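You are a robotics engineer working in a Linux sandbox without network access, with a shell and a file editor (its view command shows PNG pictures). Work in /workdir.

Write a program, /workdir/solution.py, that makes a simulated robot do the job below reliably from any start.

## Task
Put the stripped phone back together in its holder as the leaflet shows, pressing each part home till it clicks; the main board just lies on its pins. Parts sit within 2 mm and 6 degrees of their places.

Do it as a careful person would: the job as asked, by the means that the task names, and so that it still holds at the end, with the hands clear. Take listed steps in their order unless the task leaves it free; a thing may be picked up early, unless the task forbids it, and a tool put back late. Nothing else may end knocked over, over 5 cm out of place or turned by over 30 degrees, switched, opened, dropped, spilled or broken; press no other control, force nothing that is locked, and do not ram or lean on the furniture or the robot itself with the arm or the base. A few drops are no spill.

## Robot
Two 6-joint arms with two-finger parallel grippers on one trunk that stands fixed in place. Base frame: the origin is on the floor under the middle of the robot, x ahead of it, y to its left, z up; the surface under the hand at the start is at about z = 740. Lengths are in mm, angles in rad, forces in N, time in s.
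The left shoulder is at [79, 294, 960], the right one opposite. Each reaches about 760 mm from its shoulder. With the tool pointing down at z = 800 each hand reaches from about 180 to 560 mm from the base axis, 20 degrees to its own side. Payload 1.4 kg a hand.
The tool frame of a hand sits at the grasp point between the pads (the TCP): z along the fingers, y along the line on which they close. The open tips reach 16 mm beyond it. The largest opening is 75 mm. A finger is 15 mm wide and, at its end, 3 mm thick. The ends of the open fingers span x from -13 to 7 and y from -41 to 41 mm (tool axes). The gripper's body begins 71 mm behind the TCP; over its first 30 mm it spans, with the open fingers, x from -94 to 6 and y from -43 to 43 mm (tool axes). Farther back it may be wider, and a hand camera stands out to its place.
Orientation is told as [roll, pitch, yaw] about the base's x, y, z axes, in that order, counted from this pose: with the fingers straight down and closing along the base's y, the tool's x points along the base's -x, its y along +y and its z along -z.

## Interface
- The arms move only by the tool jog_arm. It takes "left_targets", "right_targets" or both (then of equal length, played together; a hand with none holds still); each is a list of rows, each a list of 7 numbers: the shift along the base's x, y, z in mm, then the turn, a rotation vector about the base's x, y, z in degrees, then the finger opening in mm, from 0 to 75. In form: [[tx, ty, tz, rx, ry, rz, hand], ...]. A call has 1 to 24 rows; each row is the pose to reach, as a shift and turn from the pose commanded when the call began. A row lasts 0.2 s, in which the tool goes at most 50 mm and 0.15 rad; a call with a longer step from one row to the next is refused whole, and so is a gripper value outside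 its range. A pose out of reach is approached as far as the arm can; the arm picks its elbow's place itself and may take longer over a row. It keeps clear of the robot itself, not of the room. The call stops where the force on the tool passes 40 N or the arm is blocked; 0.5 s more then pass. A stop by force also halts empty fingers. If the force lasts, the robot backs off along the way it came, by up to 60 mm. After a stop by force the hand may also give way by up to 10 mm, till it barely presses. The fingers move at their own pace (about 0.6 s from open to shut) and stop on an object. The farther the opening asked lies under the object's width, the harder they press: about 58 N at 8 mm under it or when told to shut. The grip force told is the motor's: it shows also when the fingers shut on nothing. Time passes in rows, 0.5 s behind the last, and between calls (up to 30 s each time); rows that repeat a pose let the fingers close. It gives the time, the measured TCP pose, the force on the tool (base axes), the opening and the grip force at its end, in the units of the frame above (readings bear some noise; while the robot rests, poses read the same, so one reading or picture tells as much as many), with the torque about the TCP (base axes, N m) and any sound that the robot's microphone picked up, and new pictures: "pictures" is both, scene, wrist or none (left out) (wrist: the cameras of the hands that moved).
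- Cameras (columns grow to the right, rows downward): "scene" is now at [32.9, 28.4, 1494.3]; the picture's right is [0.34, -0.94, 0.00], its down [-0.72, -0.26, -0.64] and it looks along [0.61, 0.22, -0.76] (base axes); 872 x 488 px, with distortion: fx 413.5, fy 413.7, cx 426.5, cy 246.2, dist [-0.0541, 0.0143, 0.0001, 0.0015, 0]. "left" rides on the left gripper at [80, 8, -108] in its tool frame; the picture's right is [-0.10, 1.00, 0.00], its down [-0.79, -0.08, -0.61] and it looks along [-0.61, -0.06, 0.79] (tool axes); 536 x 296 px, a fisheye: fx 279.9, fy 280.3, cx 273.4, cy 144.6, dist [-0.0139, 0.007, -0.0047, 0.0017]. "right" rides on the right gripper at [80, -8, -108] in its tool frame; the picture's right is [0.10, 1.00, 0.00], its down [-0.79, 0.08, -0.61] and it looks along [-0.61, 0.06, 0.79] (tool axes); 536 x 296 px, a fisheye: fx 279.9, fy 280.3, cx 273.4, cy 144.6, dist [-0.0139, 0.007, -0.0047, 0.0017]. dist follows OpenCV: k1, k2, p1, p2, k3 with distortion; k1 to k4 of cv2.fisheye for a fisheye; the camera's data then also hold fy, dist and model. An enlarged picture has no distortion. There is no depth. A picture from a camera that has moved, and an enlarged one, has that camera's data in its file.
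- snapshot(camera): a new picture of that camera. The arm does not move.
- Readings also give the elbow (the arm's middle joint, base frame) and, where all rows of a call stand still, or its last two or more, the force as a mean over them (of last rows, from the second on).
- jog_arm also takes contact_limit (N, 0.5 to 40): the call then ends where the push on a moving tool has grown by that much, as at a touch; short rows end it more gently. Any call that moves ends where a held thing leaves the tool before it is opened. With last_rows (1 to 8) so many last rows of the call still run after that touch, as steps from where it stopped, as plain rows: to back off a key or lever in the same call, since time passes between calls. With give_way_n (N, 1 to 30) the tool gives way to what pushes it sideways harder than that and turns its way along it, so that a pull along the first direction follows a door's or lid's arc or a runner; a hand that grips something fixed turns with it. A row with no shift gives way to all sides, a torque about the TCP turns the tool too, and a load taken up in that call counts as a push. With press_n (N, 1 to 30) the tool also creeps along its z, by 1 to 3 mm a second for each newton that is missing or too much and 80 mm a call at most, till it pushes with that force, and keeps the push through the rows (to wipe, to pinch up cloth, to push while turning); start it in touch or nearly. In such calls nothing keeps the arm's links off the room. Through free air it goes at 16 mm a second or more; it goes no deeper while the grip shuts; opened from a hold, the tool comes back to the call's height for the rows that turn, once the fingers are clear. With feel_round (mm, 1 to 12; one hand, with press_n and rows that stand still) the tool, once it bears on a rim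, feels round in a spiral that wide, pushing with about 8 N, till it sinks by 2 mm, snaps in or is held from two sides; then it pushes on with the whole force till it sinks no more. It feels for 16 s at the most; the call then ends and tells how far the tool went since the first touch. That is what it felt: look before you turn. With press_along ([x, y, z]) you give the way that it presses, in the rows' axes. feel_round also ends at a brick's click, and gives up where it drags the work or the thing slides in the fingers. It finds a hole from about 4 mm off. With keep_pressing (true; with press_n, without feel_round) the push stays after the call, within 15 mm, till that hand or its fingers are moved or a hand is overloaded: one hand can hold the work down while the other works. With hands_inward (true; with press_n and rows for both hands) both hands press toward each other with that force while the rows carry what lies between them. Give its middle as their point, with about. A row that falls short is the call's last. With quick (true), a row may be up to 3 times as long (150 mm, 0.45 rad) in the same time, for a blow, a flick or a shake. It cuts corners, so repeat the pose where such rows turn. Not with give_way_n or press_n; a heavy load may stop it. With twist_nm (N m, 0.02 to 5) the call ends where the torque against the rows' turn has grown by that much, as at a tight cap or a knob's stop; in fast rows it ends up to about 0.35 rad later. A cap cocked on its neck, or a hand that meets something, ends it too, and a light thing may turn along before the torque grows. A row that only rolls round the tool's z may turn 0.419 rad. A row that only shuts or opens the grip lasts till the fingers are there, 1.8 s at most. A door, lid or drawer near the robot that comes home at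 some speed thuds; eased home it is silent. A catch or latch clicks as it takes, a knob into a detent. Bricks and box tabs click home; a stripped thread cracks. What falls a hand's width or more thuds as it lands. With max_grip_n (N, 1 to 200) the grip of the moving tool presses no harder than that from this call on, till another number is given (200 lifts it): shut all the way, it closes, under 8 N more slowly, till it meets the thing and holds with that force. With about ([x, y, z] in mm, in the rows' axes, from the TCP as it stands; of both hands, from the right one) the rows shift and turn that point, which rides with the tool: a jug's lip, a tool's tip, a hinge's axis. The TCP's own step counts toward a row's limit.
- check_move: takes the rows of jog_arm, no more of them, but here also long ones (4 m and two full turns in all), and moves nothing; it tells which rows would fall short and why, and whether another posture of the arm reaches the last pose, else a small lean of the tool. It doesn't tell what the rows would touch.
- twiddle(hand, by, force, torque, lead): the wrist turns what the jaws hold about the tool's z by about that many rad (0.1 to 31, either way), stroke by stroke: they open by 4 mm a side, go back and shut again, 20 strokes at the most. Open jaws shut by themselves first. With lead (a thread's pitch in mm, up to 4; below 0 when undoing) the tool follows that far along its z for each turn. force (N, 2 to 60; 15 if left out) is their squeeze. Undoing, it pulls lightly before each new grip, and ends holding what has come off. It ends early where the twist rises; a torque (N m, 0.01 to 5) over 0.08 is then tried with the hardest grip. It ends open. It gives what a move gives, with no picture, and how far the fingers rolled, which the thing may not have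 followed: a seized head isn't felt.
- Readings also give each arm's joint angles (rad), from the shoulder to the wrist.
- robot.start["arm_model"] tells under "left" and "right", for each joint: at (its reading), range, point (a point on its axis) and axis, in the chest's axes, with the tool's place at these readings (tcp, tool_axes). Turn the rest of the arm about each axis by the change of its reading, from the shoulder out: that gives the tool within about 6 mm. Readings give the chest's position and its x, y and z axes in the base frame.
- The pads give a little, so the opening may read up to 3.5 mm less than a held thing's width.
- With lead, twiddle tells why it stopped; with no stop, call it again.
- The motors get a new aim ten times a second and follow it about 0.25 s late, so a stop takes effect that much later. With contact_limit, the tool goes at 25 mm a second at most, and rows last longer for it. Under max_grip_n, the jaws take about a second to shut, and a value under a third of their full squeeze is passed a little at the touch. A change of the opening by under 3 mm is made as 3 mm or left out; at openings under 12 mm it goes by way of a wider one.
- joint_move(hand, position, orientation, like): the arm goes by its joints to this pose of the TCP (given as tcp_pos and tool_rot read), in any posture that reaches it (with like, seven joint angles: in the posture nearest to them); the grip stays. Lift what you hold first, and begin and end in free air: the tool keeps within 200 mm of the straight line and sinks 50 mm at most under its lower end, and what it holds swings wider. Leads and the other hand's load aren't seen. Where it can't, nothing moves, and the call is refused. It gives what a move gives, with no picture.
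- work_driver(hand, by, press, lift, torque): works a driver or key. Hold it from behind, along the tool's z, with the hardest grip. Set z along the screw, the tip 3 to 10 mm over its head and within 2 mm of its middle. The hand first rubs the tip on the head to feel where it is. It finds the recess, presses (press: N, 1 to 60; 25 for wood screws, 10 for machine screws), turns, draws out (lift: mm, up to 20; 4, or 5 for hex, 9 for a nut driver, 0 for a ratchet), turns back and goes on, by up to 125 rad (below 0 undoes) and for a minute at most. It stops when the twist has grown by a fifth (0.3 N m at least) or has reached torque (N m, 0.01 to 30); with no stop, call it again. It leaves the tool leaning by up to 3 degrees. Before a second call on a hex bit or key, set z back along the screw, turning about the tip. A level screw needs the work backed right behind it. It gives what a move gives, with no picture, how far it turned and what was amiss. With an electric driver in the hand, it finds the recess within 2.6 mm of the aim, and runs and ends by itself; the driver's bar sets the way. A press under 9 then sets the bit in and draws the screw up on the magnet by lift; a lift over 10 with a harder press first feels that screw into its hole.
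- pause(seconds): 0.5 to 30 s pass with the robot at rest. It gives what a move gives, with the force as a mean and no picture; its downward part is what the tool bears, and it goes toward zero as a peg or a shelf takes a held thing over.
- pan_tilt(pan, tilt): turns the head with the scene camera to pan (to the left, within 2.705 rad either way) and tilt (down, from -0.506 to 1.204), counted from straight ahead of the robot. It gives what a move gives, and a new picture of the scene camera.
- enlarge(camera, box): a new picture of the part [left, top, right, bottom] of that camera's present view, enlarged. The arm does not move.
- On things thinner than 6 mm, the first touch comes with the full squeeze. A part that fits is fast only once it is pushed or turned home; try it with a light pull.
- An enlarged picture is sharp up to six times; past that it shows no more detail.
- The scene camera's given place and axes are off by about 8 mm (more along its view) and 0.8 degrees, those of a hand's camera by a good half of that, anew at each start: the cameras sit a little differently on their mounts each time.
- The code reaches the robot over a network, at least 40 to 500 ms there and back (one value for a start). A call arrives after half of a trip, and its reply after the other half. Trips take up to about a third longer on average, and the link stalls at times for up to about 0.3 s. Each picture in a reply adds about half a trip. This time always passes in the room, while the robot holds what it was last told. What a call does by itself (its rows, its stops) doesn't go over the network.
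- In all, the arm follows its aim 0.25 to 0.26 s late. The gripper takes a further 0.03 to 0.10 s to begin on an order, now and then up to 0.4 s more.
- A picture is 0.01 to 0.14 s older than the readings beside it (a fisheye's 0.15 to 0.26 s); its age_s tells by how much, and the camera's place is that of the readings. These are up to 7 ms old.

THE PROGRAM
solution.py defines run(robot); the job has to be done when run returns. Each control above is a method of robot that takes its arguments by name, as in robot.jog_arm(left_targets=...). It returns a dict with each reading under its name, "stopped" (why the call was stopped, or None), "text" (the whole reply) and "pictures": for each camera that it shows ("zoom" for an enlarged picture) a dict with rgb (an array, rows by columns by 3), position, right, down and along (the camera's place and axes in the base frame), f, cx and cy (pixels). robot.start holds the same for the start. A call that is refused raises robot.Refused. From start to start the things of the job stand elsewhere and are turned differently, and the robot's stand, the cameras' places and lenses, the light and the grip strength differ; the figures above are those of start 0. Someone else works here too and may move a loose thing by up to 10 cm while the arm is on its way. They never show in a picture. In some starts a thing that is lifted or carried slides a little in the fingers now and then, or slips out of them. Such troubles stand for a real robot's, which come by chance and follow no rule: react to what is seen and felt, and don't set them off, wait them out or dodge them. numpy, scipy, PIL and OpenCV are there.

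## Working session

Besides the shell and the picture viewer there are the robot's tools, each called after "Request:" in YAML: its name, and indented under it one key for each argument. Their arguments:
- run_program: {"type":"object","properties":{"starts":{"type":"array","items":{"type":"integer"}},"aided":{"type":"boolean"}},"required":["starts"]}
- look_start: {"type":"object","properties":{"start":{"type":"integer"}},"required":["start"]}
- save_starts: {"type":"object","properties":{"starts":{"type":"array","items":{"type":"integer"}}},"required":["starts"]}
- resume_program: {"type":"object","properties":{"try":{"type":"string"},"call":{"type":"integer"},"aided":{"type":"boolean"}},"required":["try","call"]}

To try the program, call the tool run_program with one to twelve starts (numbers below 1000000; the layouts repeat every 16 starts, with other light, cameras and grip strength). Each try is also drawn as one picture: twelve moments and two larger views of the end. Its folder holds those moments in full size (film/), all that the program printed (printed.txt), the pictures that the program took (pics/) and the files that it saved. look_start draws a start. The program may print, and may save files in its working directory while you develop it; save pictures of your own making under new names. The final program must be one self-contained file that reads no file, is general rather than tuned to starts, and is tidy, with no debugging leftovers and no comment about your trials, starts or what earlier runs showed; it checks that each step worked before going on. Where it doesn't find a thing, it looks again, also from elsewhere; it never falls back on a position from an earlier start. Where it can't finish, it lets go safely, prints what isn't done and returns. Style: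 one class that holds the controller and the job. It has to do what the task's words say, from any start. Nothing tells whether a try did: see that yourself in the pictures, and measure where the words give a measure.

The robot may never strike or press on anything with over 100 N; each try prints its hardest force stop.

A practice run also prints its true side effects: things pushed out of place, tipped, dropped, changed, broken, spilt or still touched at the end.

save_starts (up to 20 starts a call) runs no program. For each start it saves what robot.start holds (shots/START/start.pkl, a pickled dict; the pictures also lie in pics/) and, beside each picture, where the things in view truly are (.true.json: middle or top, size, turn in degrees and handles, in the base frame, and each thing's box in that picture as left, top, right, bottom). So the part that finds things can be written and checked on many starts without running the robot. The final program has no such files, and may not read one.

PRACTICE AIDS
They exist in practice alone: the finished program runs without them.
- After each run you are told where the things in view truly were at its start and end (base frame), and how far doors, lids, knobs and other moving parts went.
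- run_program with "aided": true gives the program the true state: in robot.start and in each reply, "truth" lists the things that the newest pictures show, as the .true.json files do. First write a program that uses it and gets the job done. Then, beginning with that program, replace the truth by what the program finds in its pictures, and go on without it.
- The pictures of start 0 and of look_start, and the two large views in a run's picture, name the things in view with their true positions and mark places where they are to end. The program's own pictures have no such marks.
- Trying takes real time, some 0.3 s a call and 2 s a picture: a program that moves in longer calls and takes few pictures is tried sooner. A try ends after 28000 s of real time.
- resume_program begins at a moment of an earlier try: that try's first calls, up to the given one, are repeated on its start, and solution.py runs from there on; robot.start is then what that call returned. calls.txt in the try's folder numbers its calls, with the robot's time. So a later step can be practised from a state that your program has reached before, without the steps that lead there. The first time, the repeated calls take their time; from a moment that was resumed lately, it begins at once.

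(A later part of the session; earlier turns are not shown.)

View /workdir/pics/v.png

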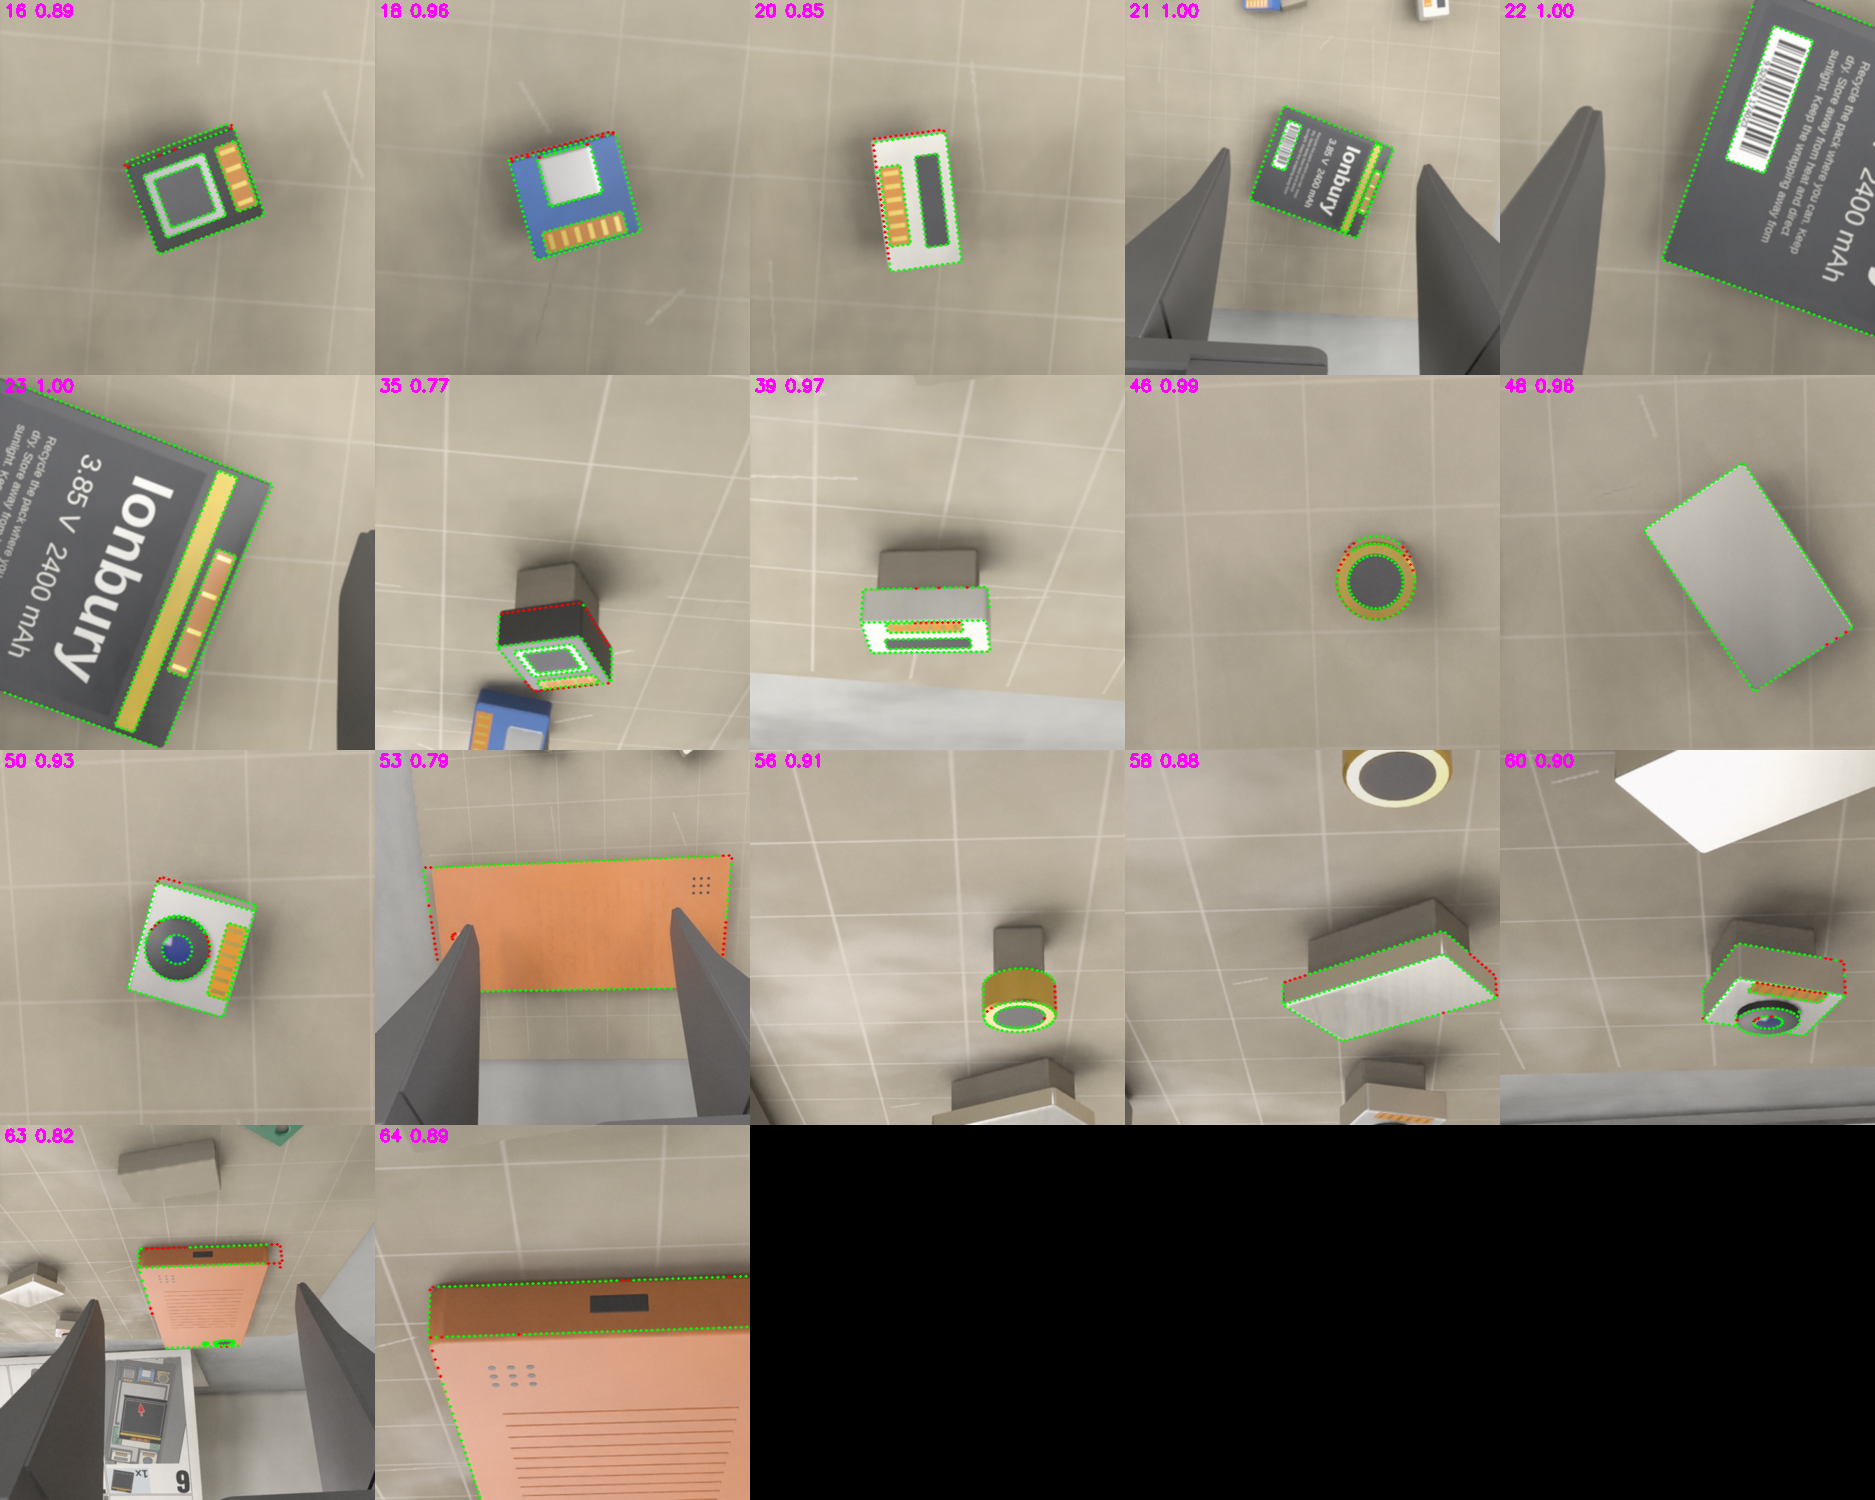

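```bash
cd /workdir && ls -la && cat mk.sh && wc -l p*.py dev.py x*.py
```

```text
total 17620
drwxr-xr-x  6 agent agent     4096 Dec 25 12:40 .
drwxr-xr-x 22 root  root      4096 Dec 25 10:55 ..
-rw-r--r--  1 agent agent     1328 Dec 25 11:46 an4.py
-rw-r--r--  1 agent agent      340 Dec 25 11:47 an4b.py
-rw-r--r--  1 agent agent      429 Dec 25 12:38 an5.py
-rw-r--r--  1 agent agent     1422 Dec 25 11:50 cal1.py
-rw-r--r--  1 agent agent     1189 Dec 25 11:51 cal2.py
-rw-r--r--  1 agent agent     3430 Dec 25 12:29 dev.py
-rw-r--r--  1 agent agent     3141 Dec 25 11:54 devlib.py
-rw-r--r--  1 agent agent      768 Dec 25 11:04 e1.py
-rw-r--r--  1 agent agent     2040 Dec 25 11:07 e2.py
-rw-r--r--  1 agent agent     1087 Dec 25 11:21 e3.py
-rw-r--r--  1 agent agent     1405 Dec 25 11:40 e4.py
-rw-r--r--  1 agent agent     2013 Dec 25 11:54 e5.py
-rw-r--r--  1 agent agent     3107 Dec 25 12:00 fg.py
-rw-r--r--  1 agent agent     3178 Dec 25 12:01 fg2.py
-rw-r--r--  1 agent agent     2502 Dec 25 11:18 fm.py
-rw-r--r--  1 agent agent     1668 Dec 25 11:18 fm0.pkl
-rw-r--r--  1 agent agent     2413 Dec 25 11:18 fm1.pkl
-rw-r--r--  1 agent agent     2765 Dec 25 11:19 fm2.pkl
-rw-r--r--  1 agent agent     1231 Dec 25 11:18 fm2.py
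-rw-r--r--  1 agent agent     2765 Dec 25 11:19 fm3.pkl
-rw-r--r--  1 agent agent     2056 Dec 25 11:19 fm3.py
-rw-r--r--  1 agent agent     2035 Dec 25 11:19 fm4.py
-rw-r--r--  1 agent agent    10662 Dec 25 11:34 fm5.pkl
-rw-r--r--  1 agent agent     1604 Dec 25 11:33 fm5.py
-rw-r--r--  1 agent agent     1848 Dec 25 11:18 geo.py
-rw-r--r--  1 agent agent  2956518 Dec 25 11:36 id1.pkl
-rw-r--r--  1 agent agent      916 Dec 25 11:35 id1.py
-rw-r--r--  1 agent agent      579 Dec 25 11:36 id2.py
-rw-r--r--  1 agent agent      925 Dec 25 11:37 id3.py
-rw-r--r--  1 agent agent     2055 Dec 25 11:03 kin.py
-rwxr-xr-x  1 agent agent      515 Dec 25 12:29 mk.sh
-rw-r--r--  1 agent agent     1837 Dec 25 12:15 mount.pkl
-rw-r--r--  1 agent agent    46576 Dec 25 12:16 obs.pkl
-rw-r--r--  1 agent agent 14667184 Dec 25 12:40 obs5.pkl
-rw-r--r--  1 agent agent      901 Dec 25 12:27 ov.py
-rw-r--r--  1 agent agent    11905 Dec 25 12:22 p1.py
-rw-r--r--  1 agent agent    11377 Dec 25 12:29 p2.py
-rw-r--r--  1 agent agent     2117 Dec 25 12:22 p3.py
-rw-r--r--  1 agent agent    20038 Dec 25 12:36 p4.py
-rw-r--r--  1 agent agent     6646 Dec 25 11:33 pg.py
drwxr-xr-x  2 agent agent     4096 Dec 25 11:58 pics
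-rw-r--r--  1 agent agent      894 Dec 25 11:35 plot.py
-rw-r--r--  1 agent agent     1872 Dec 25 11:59 pm0.py
-rw-r--r--  1 agent agent     1220 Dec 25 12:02 reach.py
drwxr-xr-x 19 agent agent     4096 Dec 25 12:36 runs
drwxr-xr-x 18 agent agent     4096 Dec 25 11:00 shots
-rw-r--r--  1 agent agent    79231 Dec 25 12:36 solution.py
drwxr-xr-x  3 agent agent     4096 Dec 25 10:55 start0
-rw-r--r--  1 agent agent      837 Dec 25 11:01 t1.py
-rw-r--r--  1 agent agent     1170 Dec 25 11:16 t2.py
-rw-r--r--  1 agent agent      224 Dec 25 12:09 t3.py
-rw-r--r--  1 agent agent      884 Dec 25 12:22 t4.py
-rw-r--r--  1 agent agent      847 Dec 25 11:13 view.py
-rw-r--r--  1 agent agent     1623 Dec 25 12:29 vt.py
-rw-r--r--  1 agent agent     1045 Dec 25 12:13 vt1.py
-rw-r--r--  1 agent agent      873 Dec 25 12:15 vt2.py
-rw-r--r--  1 agent agent     1261 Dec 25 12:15 vt3.py
-rw-r--r--  1 agent agent      981 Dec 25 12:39 vt4.py
-rw-r--r--  1 agent agent     3468 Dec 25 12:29 x1.py
-rw-r--r--  1 agent agent      788 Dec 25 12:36 x2.py
#!/bin/sh
# mk.sh [experiment [run call]]: build solution.py; without argument the final program
if [ -n "$1" ]; then cat p1.py p2.py p3.py p4.py dev.py $1 > solution.py; else cat p1.py p2.py p3.py p4.py p5.py > solution.py; fi
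if [ -n "$2" ]; then python3 -c "
import pickle,base64
c=pickle.load(open('runs/$2/log.pkl','rb'))['cks'][$3]
s=open('solution.py').read().replace(\"CHECKPOINT = ''\",'CHECKPOINT = '+repr(base64.b64encode(c).decode())); open('solution.py','w').write(s)"; fi
python3 -c "import solution"
  254 p1.py
  210 p2.py
   53 p3.py
  367 p4.py
  100 pg.py
   14 plot.py
   20 pm0.py
   59 dev.py
   54 x1.py
   13 x2.py
 1144 total
```

```bash
cd /workdir && cat p1.py p2.py
```

```text
"""Put the stripped phone back together in its holder.

All poses are 4 x 4 matrices in the phone's own axes: the origin in the middle of its floor, X across
it, Y toward its camera end, Z up. Lengths are in mm, angles in rad, forces in N.
"""
import itertools
from types import SimpleNamespace as Record

import cv2
import numpy as np
from numpy.linalg import inv, norm, solve
from scipy.spatial import ConvexHull
from scipy.spatial.transform import Rotation


# ---------------------------------------------------------------------------------------- geometry

def pose(x=0.0, y=0.0, z=0.0, yaw=0.0):
    return motion([x, y, z, 0, 0, yaw])


def motion(twist):
    """The pose that a shift and a rotation vector describe."""
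    matrix = np.eye(4)
    matrix[:3, :3] = cv2.Rodrigues(np.array(twist[3:], float))[0]
    matrix[:3, 3] = twist[:3]
    return matrix


def twist_of(matrix):
    return np.r_[matrix[:3, 3], Rotation.from_matrix(matrix[:3, :3]).as_rotvec()]


def axes_at(axes, place):
    matrix = np.eye(4)
    matrix[:3, :3] = np.transpose(axes)
    matrix[:3, 3] = place
    return matrix


def apply(matrix, points):
    return np.asarray(points) @ matrix[:3, :3].T + matrix[:3, 3]


def yaw_of(matrix):
    return np.arctan2(matrix[1, 0], matrix[0, 0])


def tilt_of(matrix):
    return np.arccos(np.clip(matrix[2, 2], -1, 1))


def slopes(function, size, step=1e-3):
    """The value of a function at zero, and its Jacobian there."""
    value = function(np.zeros(size))
    return value, np.array([(function(d) - value) / step for d in step * np.eye(size)]).T


def variances(*deviations):
    return np.diag(np.square(deviations))


def carried(spread, matrix):
    """The covariance of a twist about the axes of a pose, told in the axes in which that pose is given."""
    slope = slopes(lambda twist: twist_of(matrix @ motion(twist) @ inv(matrix)), 6, 1e-6)[1]
    return slope @ spread @ slope.T


def ramp(start, end, steps):
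    return [start + (end - start) * k / steps for k in range(1, steps + 1)]


def rect(x, y, width, length):
    return np.array([[-1, -1], [1, -1], [1, 1], [-1, 1]]) * [width / 2, length / 2] + [x, y]


def disc(x, y, radius, sides=20):
    angles = np.arange(sides) * 2 * np.pi / sides
    return np.c_[np.cos(angles), np.sin(angles)] * radius * (1 + 3.3 / sides ** 2) + [x, y]


def stack(*layers):
    """The corners of a convex solid from outlines, each followed by its height."""
    return np.vstack([np.c_[outline, np.full(len(outline), z)] for outline, z in zip(layers[::2], layers[1::2])])


def prism(outline, low, high):
    return stack(outline, low, outline, high)


def mark(outline, z):
    """Something printed or stuck on a face at that height."""
    return prism(outline, z - 0.1, z + 0.05)


def walls(x, y, width, length, section):
    """Four walls round an opening; their section is given as (distance outward, height)."""
    rings = np.array([stack(rect(x, y, width + 2 * out, length + 2 * out), z) for out, z in section])
    return [(rings[:, [k, (k + 1) % 4]].reshape(-1, 3), "dark") for k in range(4)]


def build(*solids, shade=0.6):
    """A model, for tracing rays and edges, from convex solids given as (corners, material).
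    shade: how much darker its sides look than its top."""
    planes, edges, owners, feet = [], [], [], []
    for index, (corners, _) in enumerate(solids):
        faces = ConvexHull(corners).equations
        faces = faces[np.unique(faces.round(5) + 0.0, axis=0, return_index=True)[1]]
        on_face = (np.abs(corners @ faces[:, :3].T + faces[:, 3]) < 1e-5).astype(int)
        ends = corners[np.argwhere(np.triu(on_face @ on_face.T >= 2, 1))]
        low, high = corners[:, 2].min(), corners[:, 2].max()
        if high - low < 0.2:
            ends = ends[ends[:, :, 2].min(1) == high]
        planes.append(faces)
        edges.append(ends)
        owners += [index] * len(ends)
        feet.append(ends[:, :, 2].max(1) == low)
    return Record(planes=np.vstack(planes).astype(np.float32), edges=np.vstack(edges), owners=np.array(owners),
                  feet=np.concatenate(feet), firsts=np.cumsum([0] + [len(p) for p in planes[:-1]]),
                  materials=np.array([list(COLOURS).index(material) for _, material in solids]), shade=shade)


def trace(model, origins, rays):
    """How far along each ray the model is met, which of its solids, and how level the face is there."""
    toward = rays.astype(np.float32) @ model.planes[:, :3].T
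    toward[np.abs(toward) < 1e-9] = 1e-9
    reach = -(origins.astype(np.float32) @ model.planes[:, :3].T + model.planes[:, 3]) / toward
    enter = np.maximum.reduceat(np.where(toward < 0, reach, -1e9), model.firsts, axis=1)
    leave = np.minimum.reduceat(np.where(toward > 0, reach, 1e9), model.firsts, axis=1)
    enter[(enter > leave) | (enter < 0)] = 1e6
    depth = enter.min(1)
    level = model.planes[np.abs(reach - depth[:, None]).argmin(1), 2] if model.shade else np.ones(len(rays))
    return depth, enter.argmin(1), level


def gap(model, points):
    """About how far the nearest of the points is outside the model."""
    beyond = points @ model.planes[:, :3].T + model.planes[:, 3]
    return np.maximum.reduceat(beyond, model.firsts, axis=1).min()


def tones(rgb):
    """Brightness and two hues on a logarithmic scale, so that their steps hardly depend on the light."""
    mix = np.array([[1 / 3, 1 / 3, 1 / 3], [2, 0, -2], [-2, 4, -2]], np.float32)
    return np.log(np.maximum(rgb, 0) + 15, dtype=np.float32) @ mix.T


def pixels(image, points):
    points = points.astype(np.float32)
    return cv2.remap(image, points[..., 0], points[..., 1], cv2.INTER_CUBIC, borderMode=cv2.BORDER_REPLICATE)


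# ------------------------------------------------------------------------------ the phone, the hand

COLOURS = dict(mat=(150, 137, 112), metal=(170, 170, 168), steel=(170, 170, 168), dark=(55, 55, 57),
               grey=(85, 85, 88), white=(215, 212, 205), strip=(210, 125, 45), pink=(210, 140, 160),
               blue=(45, 80, 165), green=(25, 95, 60), gold=(175, 135, 45), yellow=(220, 180, 60),
               orange=(200, 100, 50), hand=(55, 55, 55))
MATERIALS = np.array(list(COLOURS))
TONES = tones(np.array(list(COLOURS.values())))
SHINY = np.isin(MATERIALS, ["metal", "steel"])

MAT = -30.0
STAND = MAT + 8
WALL = [(0, 0), (0, 1.8), (0.9, 2.9), (1.15, 2.9), (1.15, 0)]


def part(size, seat, solids, grip=3.0, mouth=2.5, turns=1):
    """size: of the body; seat: its foot's place in the phone; grip: how far the fingertips reach below its top;
    mouth: how far over the seat it finds its guides; turns: how many ways round it fits (0: any)."""
    return Record(size=np.array(size, float), seat=pose(*seat), model=build(*solids), grip=grip, mouth=mouth, turns=turns)


PARTS = {
    "camera": part((18, 16, 6), (-15, 51.35, 0), [
        (prism(rect(0, 0, 18, 16), 0, 6), "metal"), (prism(disc(0, 2, 5.1), 6, 7.5), "dark"),
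        (mark(disc(0, 2, 2.35), 7.5), "blue"), (mark(rect(0, -6.1, 12.2, 3.2), 6), "strip")]),
    "earpiece": part((20, 11, 6), (13, 53.85, 0), [
        (prism(rect(0, 0, 20, 11), 0, 6), "white"), (mark(rect(0, 2.2, 14, 3.5), 6), "dark"),
        (mark(rect(0, -3.5, 12.2, 3.2), 6), "strip")]),
    "charging port": part((16, 15, 6), (0, -52, 0), [
        (prism(rect(0, 0, 16, 15), 0, 6), "blue"), (prism(rect(0, -3.3, 8, 7.4), 6, 6.3), "metal"),
        (mark(rect(0, 5.4, 12.2, 3.2), 6), "strip")]),
    "loudspeaker": part((14, 17, 6), (17.5, -51, 0), [
        (prism(rect(0, 0, 14, 17), 0, 6), "dark"), (mark(rect(0, -1.75, 10, 9.5), 6), "white"),
        (mark(rect(0, -1.75, 7.6, 7.1), 6.05), "grey"), (mark(rect(0, 6.4, 10.2, 3.2), 6), "strip")]),
    "motor": part((12, 12, 6), (-17.5, -52, 0), [
        (prism(disc(0, 0, 6), 0, 6), "gold"), (mark(disc(0, 0, 4.2), 6), "dark")], turns=0),
    "main board": part((48, 22, 1.6), (0, 28.5, 2.4), [
        (prism(rect(0, 0, 48, 22), 0, 1.6), "green"),
        (stack(rect(0, 0, 27, 15), 1.6, rect(0, 0, 27, 15), 3, rect(0, 0, 25, 13), 4), "dark"),
        (mark(rect(-20, -4, 6, 10), 1.6), "white"), (mark(disc(-20, 6, 1.9, 12), 1.6), "grey"),
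        (mark(disc(20, -3, 1.9, 12), 1.6), "grey")], grip=2.6, mouth=4.2),
    "shield": part((30, 18, 4), (0, 28.5, 4), [(prism(rect(0, 0, 30, 18), 0, 4), "metal")], grip=2.8, mouth=2, turns=2),
    "battery": part((44, 52, 7), (0, -12.85, 0), [
        (prism(rect(0, 0, 44, 52), 0, 7), "dark"), (mark(rect(0, 19, 42, 3.2), 7), "yellow"),
        (mark(rect(0, 23.4, 20.2, 3.2), 7), "strip"), (mark(rect(-6.3, -19, 21, 6.2), 7), "white")], grip=3.5),
    "back cover": part((58, 128, 10), (0, 0, 0), [
        (stack(rect(0, 0, 58, 128), 0, rect(0, 0, 58, 128), 8.5, rect(0, 0, 55, 125), 10), "orange"),
        (mark(disc(-15, 53, 7), 10), "dark"), (mark(disc(-2, 53, 2, 12), 10), "white")], grip=6.5),
}

HOLDER = Record(size=np.array([100.0, 164, 0]), turns=1, model=build(
    (prism(rect(0, 0, 100, 164), MAT, -18), "dark"),
    (prism(rect(0, 0, 58, 128), -6, -0.05), "dark"),
    (prism(rect(0, 0, 52, 124), -6, 0), "metal"),
    *[(prism(rect(0, y, 31.5, 11.9), -18, -1.8), "metal") for y in (-70.25, 70.25)],
    *walls(0, 0, 52, 124, [(0, 0), (0, 2.8), (1, 2.8), (2, 0.8), (2, 0)]),
    *[wall for name in ("camera", "earpiece", "charging port", "loudspeaker", "motor", "battery")
      for wall in walls(*PARTS[name].seat[:2, 3], *PARTS[name].size[:2] + 0.6, WALL)],
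    *[(mark(rect(x, y, width, 3.25), 0), "strip") for x, y, width in [
        (-15, 45.8, 14.2), (13, 50.8, 16.2), (0, 10.8, 20.2), (0, -46.9, 12.2), (17.5, -44.9, 10.2)]],
    (prism(rect(0, 28.5, 12, 12), 0, 2.2), "pink"),
    *[(prism(rect(x, 29.1, 6.9, 18.6), 0, 2.4), "steel") for x in (-20.6, 20.6)],
    *[(stack(disc(x, y, 1.3, 8), 2.4, disc(x, y, 1.3, 8), 5.4, disc(x, y, 0.4, 8), 7.6), "steel")
      for x, y in ((-20, 34.5), (20, 25.5))], shade=0))

# The finger on the tool's +y side, from its pad's plane: its solids, and the stretches of its outline that the
# hand's camera sees, each with a number of points.
FINGER = build(
    (np.array([[6.5, 0, 16.2], [-5.2, 0, 16.2], [6.5, 3.2, 16.2], [-5.2, 3.2, 16.2],
               [6.5, 0, -12], [-31, 0, -12], [6.5, 8, -12], [-31, 8, -12]]), "hand"),
    (np.array([[6.5, 0, -12], [-31, 0, -12], [6.5, 8, -12], [-31, 8, -12],
               [6.5, 0, -71], [-86, 0, -71], [6.5, 38, -71], [-86, 38, -71]]), "hand"))
FINGER_OUTLINE = [((5.74, 6.8, -6), (5.79, 3.08, 14.99), 14), ((6.31, 2.28, 15.23), (6.46, 1.31, 15.32), 3),
                  ((6.38, 0.1, 16.05), (-3, 0.06, 16.2), 10), ((-6, 0.04, 15.15), (-22, 0.18, -2.45), 12),
                  ((-22, 0.36, -2.23), (-40, 1.51, -22.49), 8)]
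PALM = build((prism(rect(-44, 0, 100, 86), -110, -71), "hand"))
PAD = np.array([(x, 0, z) for x in np.arange(6.4, -24, -0.5) for z in np.arange(16.1, 0, -0.5)
                if x > -4.7 - 0.91 * (16.1 - z)])
FINGER_POINTS = np.vstack([np.linspace(a, b, 12) for a, b in FINGER.edges])
WRIST_POINTS = np.array([*itertools.product((-94, 6), (-43, 43), (-71, -101)),
                         *itertools.product((60, 100), (-28, 0, 28), (-92, -135))])
MIRROR = np.diag([1.0, -1, 1, 1])
DOWN = axes_at([[0, -1, 0], [-1, 0, 0], [0, 0, -1]], [0, 0, 0])


def hand_scene(tool, opening):
    finger = pose(y=opening / 2)
    return [(FINGER, tool @ finger), (FINGER, tool @ MIRROR @ finger), (PALM, tool)]


def hand_points(opening):
    finger = FINGER_POINTS + [0, opening / 2, 0]
    return np.vstack([finger, finger * [1, -1, 1], WRIST_POINTS])


def fingers_at(place, turn, lean, depth):
    """The tool's pose with its pads that deep below a place, turned about the vertical and leaning forward."""
    tool = pose(yaw=turn) @ motion([0, 0, 0, lean, 0, 0]) @ DOWN
    pad = apply(tool, PAD)
    lowest = pad[:, 2].min()
    tool[:3, 3] = -np.r_[pad[pad[:, 2] <= lowest + depth, :2].mean(0), lowest + depth]
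    return pose(*place) @ tool


# ------------------------------------------------------------------------------------------ vision

def view_of(picture):
    """An enlarged picture as a pinhole view."""
    return Record(rgb=cv2.GaussianBlur(picture["rgb"].astype(np.float32), (0, 0), 0.8), f=picture["f"],
                  centre=np.array([picture["cx"], picture["cy"]]), size=np.array(picture["rgb"].shape[1::-1]),
                  given=camera_of(picture))


def camera_of(picture):
    return axes_at([picture["right"], picture["down"], picture["along"]], picture["position"])


def project(view, points):
    return points[..., :2] / np.maximum(points[..., 2:], 5) * view.f + view.centre


def inside(view, spots, margin=5):
    return ((spots > margin) & (spots < view.size - margin)).all(-1)


def render(scene, rays):
    """What the camera's rays meet among (model, pose) pairs: its depth, pair, solid, material and tone."""
    met = Record(depth=np.full(len(rays), 1e6), pair=np.full(len(rays), -1), solid=np.zeros(len(rays), int),
                 material=np.zeros(len(rays), int), shade=np.zeros(len(rays)))
    for index, (model, place) in enumerate(scene):
        back = inv(place)
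        depth, solid, level = trace(model, back[None, :3, 3], rays @ back[:3, :3].T)
        near = depth < met.depth
        met.depth[near], met.pair[near], met.solid[near] = depth[near], index, solid[near]
        met.material[near], met.shade[near] = model.materials[solid[near]], model.shade * (1 - level[near])
    met.tone = TONES[met.material] - np.outer(met.shade, [1, 0, 0])
    return met


def samples_of(view, place, edges, counts):
    """Points on edges that are in the picture, with their spots and normals there and how a twist moves them."""
    edge = np.repeat(np.arange(len(counts)), counts)
    share = (np.arange(len(edge)) - (np.cumsum(counts) - counts)[edge] + 0.5) / counts[edge]
    along = edges[edge, 1] - edges[edge, 0]
    points = edges[edge, 0] + along * share[:, None]
    seen = apply(place, points)
    spots = project(view, seen)
    normals = (project(view, apply(place, points + 1e-3 * along)) - spots)[:, ::-1] * [-1, 1]
    normals /= norm(normals, axis=1, keepdims=True) + 1e-12
    scale = view.f / seen[:, 2]
    pull = np.c_[normals, -(normals * seen[:, :2]).sum(1) / seen[:, 2]] @ place[:3, :3] * scale[:, None]
    samples = Record(edge=edge, points=points, depth=seen[:, 2], spots=spots, normals=normals, scale=scale,
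                     slopes=np.c_[pull, np.cross(points, pull)])
    return only(samples, inside(view, spots) & (seen[:, 2] > 30))


def only(record, kept):
    return Record(**{key: value[kept] for key, value in vars(record).items()})


def outline(view, model, place, others=()):
    """Samples of the model's edges that show, each with the step in tone that is expected across it."""
    ends = project(view, apply(place, model.edges))
    counts = np.clip(norm(ends[:, 1] - ends[:, 0], axis=1) / 8 + 0.82, 0, 80).astype(int)
    samples = samples_of(view, place, model.edges, counts)
    sides = [render([(model, place), *others],
                    np.c_[(samples.spots + way * samples.normals - view.centre) / view.f, np.ones(len(samples.edge))])
             for way in (-0.4, 0.4)]
    own = [(side.pair == 0) & (side.solid == model.owners[samples.edge]) & (np.abs(side.depth - samples.depth) < 0.8)
           for side in sides]
    hidden = [(side.depth < samples.depth - 0.8) | (MATERIALS[side.material] == "hand") for side in sides]
    samples.step = sides[1].tone - sides[0].tone
    samples.unsure = (SHINY[sides[0].material] | SHINY[sides[1].material]) & (np.abs(samples.step[:, 0]) < 0.7)
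    toward = inv(place)[:3, 3] - samples.points
    shaded = (model.feet[samples.edge] & (np.abs(sides[0].depth - sides[1].depth) < 0.6)
              & (toward[:, 2] < 0.9 * norm(toward, axis=1)))
    return only(samples, (own[0] | own[1]) & ~hidden[0] & ~hidden[1] & ~shaded & (norm(samples.step, axis=1) > 0.2))


def finger_outline(view, opening, place):
    """Samples of the outlines of both fingers, for the tool at that place."""
    edges = np.array([stretch[:2] for stretch in FINGER_OUTLINE]) + [0, opening / 2, 0]
    samples = samples_of(view, place, np.vstack([edges, edges[:, ::-1] * [1, -1, 1]]),
                         np.array([stretch[2] for stretch in FINGER_OUTLINE] * 2))
    samples.step = np.tile([1.0, 0, 0], (len(samples.edge), 1))
    samples.unsure = np.zeros(len(samples.edge), bool)
    return samples


def profiles(view, samples, reach):
    """Across each sample: the offsets, the picture's slope there, and how well that is the expected step."""
    offsets = np.arange(-reach - 1, reach + 1.1)
    lines = samples.spots[:, None] + offsets[:, None] * samples.normals[:, None]
    aside = samples.normals[:, None, ::-1] * [1, -1]
    colours = sum(pixels(view.rgb, lines + way * aside) for way in (-2, 0, 2)) / 3
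    tone = tones(colours)
    change = tone[:, 2:] - tone[:, :-2]
    way = samples.step * ~np.outer(samples.unsure, [True, False, False])
    free = 0.5 * samples.unsure
    match = (change @ way[..., None])[..., 0] + np.abs(change[..., 0]) * free[:, None]
    return offsets[1:-1], colours[:, 2:] - colours[:, :-2], match / np.hypot(norm(way, axis=1), free)[:, None]


def sweep(view, samples, spread, reach):
    """The twist within that spread that lays the samples best on edges, sought three directions at a time."""
    offsets, _, match = profiles(view, samples, reach)
    match = np.clip(match, 0, 0.15) + 0.1 * np.clip(match, 0, 1)
    match = cv2.GaussianBlur(match, (2 * (reach // 4) + 1, 1), reach / 12 + 0.3)
    root = np.linalg.cholesky(spread)
    _, sizes, ways = np.linalg.svd(samples.slopes @ root, full_matrices=False)
    ways = ways @ root.T * np.minimum(3, 0.7 * reach * np.sqrt(len(match)) / (sizes + 1e-9))[:, None]
    grid = np.mgrid[-1:1:17j, -1:1:17j, -1:1:13j].reshape(3, -1).T
    best = np.zeros(6)
    for first, span in ((0, 1), (3, 1), (0, 0.3), (2, 0.4)):
        twists = best + span * grid @ ways[first:first + 3]
        index = np.clip(np.rint(twists @ samples.slopes.T - offsets[0]).astype(int), 0, len(offsets) - 1)
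        score = match[np.arange(len(match)), index].mean(1)
        best = twists[np.argmax(score * (1 - 0.01 * ((twists @ inv(spread)) * twists).sum(1)))]
    return best


def edge_offsets(view, samples, reach):
    """Where the edge near each sample lies, and whether there is one."""
    offsets, slope, match = profiles(view, samples, reach + 1)
    rows = np.arange(len(match))
    peak = (match * np.exp(-0.5 * (offsets / reach) ** 2))[:, 1:-1].argmax(1) + 1
    found = match[rows, peak] > 0.04
    height = (slope @ slope[rows, peak][..., None])[..., 0]
    for _ in range(2):
        peak = np.clip(peak + height[rows[:, None], peak[:, None] + [-1, 0, 1]].argmax(1) - 1, 1, len(offsets) - 2)
    before, top, after = (height[rows, peak + k] for k in (-1, 0, 1))
    found &= (top >= before) & (top >= after)
    return offsets[peak] + 0.5 * (before - after) / np.minimum(before - 2 * top + after, -1e-9), found


def fit(view, sampler, guess, spread):
    """Fit the edges that the sampler gives for a pose to the picture, near a guess with that covariance.
    Gives the pose, its covariance, and the share and number of the samples that agree."""
    result = Record(place=guess, spread=spread, share=0.0, count=0)
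    samples = sampler(guess)
    if len(samples.edge) < 12:
        return result
    reach = min(60, 3 * np.sqrt(np.mean((samples.slopes @ spread) * samples.slopes) * 6))
    place, narrowing = guess, 1.0
    while reach * narrowing > 5 and len(samples.edge) >= 12:
        place = place @ motion(sweep(view, samples, spread * narrowing ** 2, int(reach * narrowing) + 2))
        samples = sampler(place)
        narrowing *= 0.4
    prior = np.diag(np.r_[np.zeros(6), 4.0])
    prior[:6, :6] = inv(spread)
    unit = max(1, 0.18 * np.median(samples.scale)) if len(samples.edge) else 1
    for stage, reach in enumerate(np.rint(unit * np.array([4.5, 3, 3]))):
        if len(samples.edge) < 12:
            return result
        offsets, found = edge_offsets(view, samples, reach)
        matrix = np.c_[samples.slopes, -np.tanh(3 * samples.step[:, 0]) * ~samples.unsure]
        start = np.r_[twist_of(inv(place) @ guess), 0]
        noise = 0.25 + np.bincount(samples.edge)[samples.edge] * ((0.04 * samples.scale) ** 2 + 0.02)
        change = np.zeros(7)
        for width in (1, 0.6, 0.4, 0.3, 0.3, 0.3):
            weights = found / (1 + ((offsets - matrix @ change) / (width * reach)) ** 2) ** 2 / noise
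            information = matrix.T * weights @ matrix
            change = solve(information + prior, matrix.T @ (weights * offsets) + prior @ start)
        place = place @ motion(change[:6])
        agree = found & (np.abs(offsets - matrix @ change) < 1.2 * unit)
        samples = sampler(place) if stage == 0 else moved(samples, change[:6])
    spread = inv(information + prior)[:6, :6]
    return Record(place=place, spread=spread, share=agree.mean(), count=len(agree))


def moved(samples, twist):
    samples.spots = samples.spots + samples.normals * (samples.slopes @ twist)[:, None]
    return samples


def search(view, item, middle, span, swing=np.pi, count=1):
    """The likeliest poses of an item that lies on the level of a pose, within a span of it: the picture is
    laid flat on the item's top and matched with a drawing of the item, turned all ways."""
    cell = min(item.size[:2].mean() / 20, 2.5)
    half = int(norm(item.size[:2]) / 2 / cell + 7)
    level = middle @ pose(z=item.size[2])

    def grid(nx, ny):
        y, x = np.mgrid[-ny:ny + 1, -nx:nx + 1] * cell
        return apply(level, np.dstack([x, y, 0 * x]))

    steps = (np.array(span) / cell).astype(int)
    spots = project(view, grid(*steps + half))
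    blur = 0.35 * cell * view.f / level[2, 3]
    flat = cv2.GaussianBlur(tones(pixels(cv2.GaussianBlur(view.rgb, (0, 0), blur), spots)), (0, 0), 0.6)
    slope = np.array(np.gradient(flat, axis=(0, 1))) * inside(view, spots, 2)[..., None]
    slope /= np.sqrt((slope ** 2).sum((0, 3), keepdims=True) + 0.05 ** 2)
    feature = -(np.gradient(slope[0], axis=0) + np.gradient(slope[1], axis=1)).astype(np.float32)
    rays = grid(half, half).reshape(-1, 3)
    best = np.zeros(2 * steps[::-1] + 1, np.float32)
    angles = np.zeros_like(best)
    swing = min(swing, np.pi / item.turns) if item.turns else 0
    for angle in np.linspace(-swing, swing, 2 * int(np.ceil(swing / 0.132)) + 1):
        met = render([(item.model, middle @ pose(yaw=angle))], rays)
        for gleam in (0.4, -0.5) if SHINY[item.model.materials[0]] else (0,):
            drawing = met.tone - TONES[0] + np.outer(SHINY[met.material], [gleam, 0, 0])
            drawing = cv2.GaussianBlur(drawing.reshape(2 * half + 1, -1, 3).astype(np.float32), (0, 0), 0.7)
            weight = np.sqrt((np.array(np.gradient(drawing, axis=(0, 1))) ** 2).sum((0, 3))).sum()
            score = cv2.matchTemplate(feature, drawing, cv2.TM_CCORR) / weight
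            angles[score > best] = angle
            best = np.maximum(best, score)
    found = []
    for _ in range(count):
        _, score, _, (x, y) = cv2.minMaxLoc(best)
        found.append((score, middle @ pose(*(np.array([x, y]) - steps) * cell, 0, angles[y, x])))
        cv2.circle(best, (x, y), 8, 0, -1)
    return found
```

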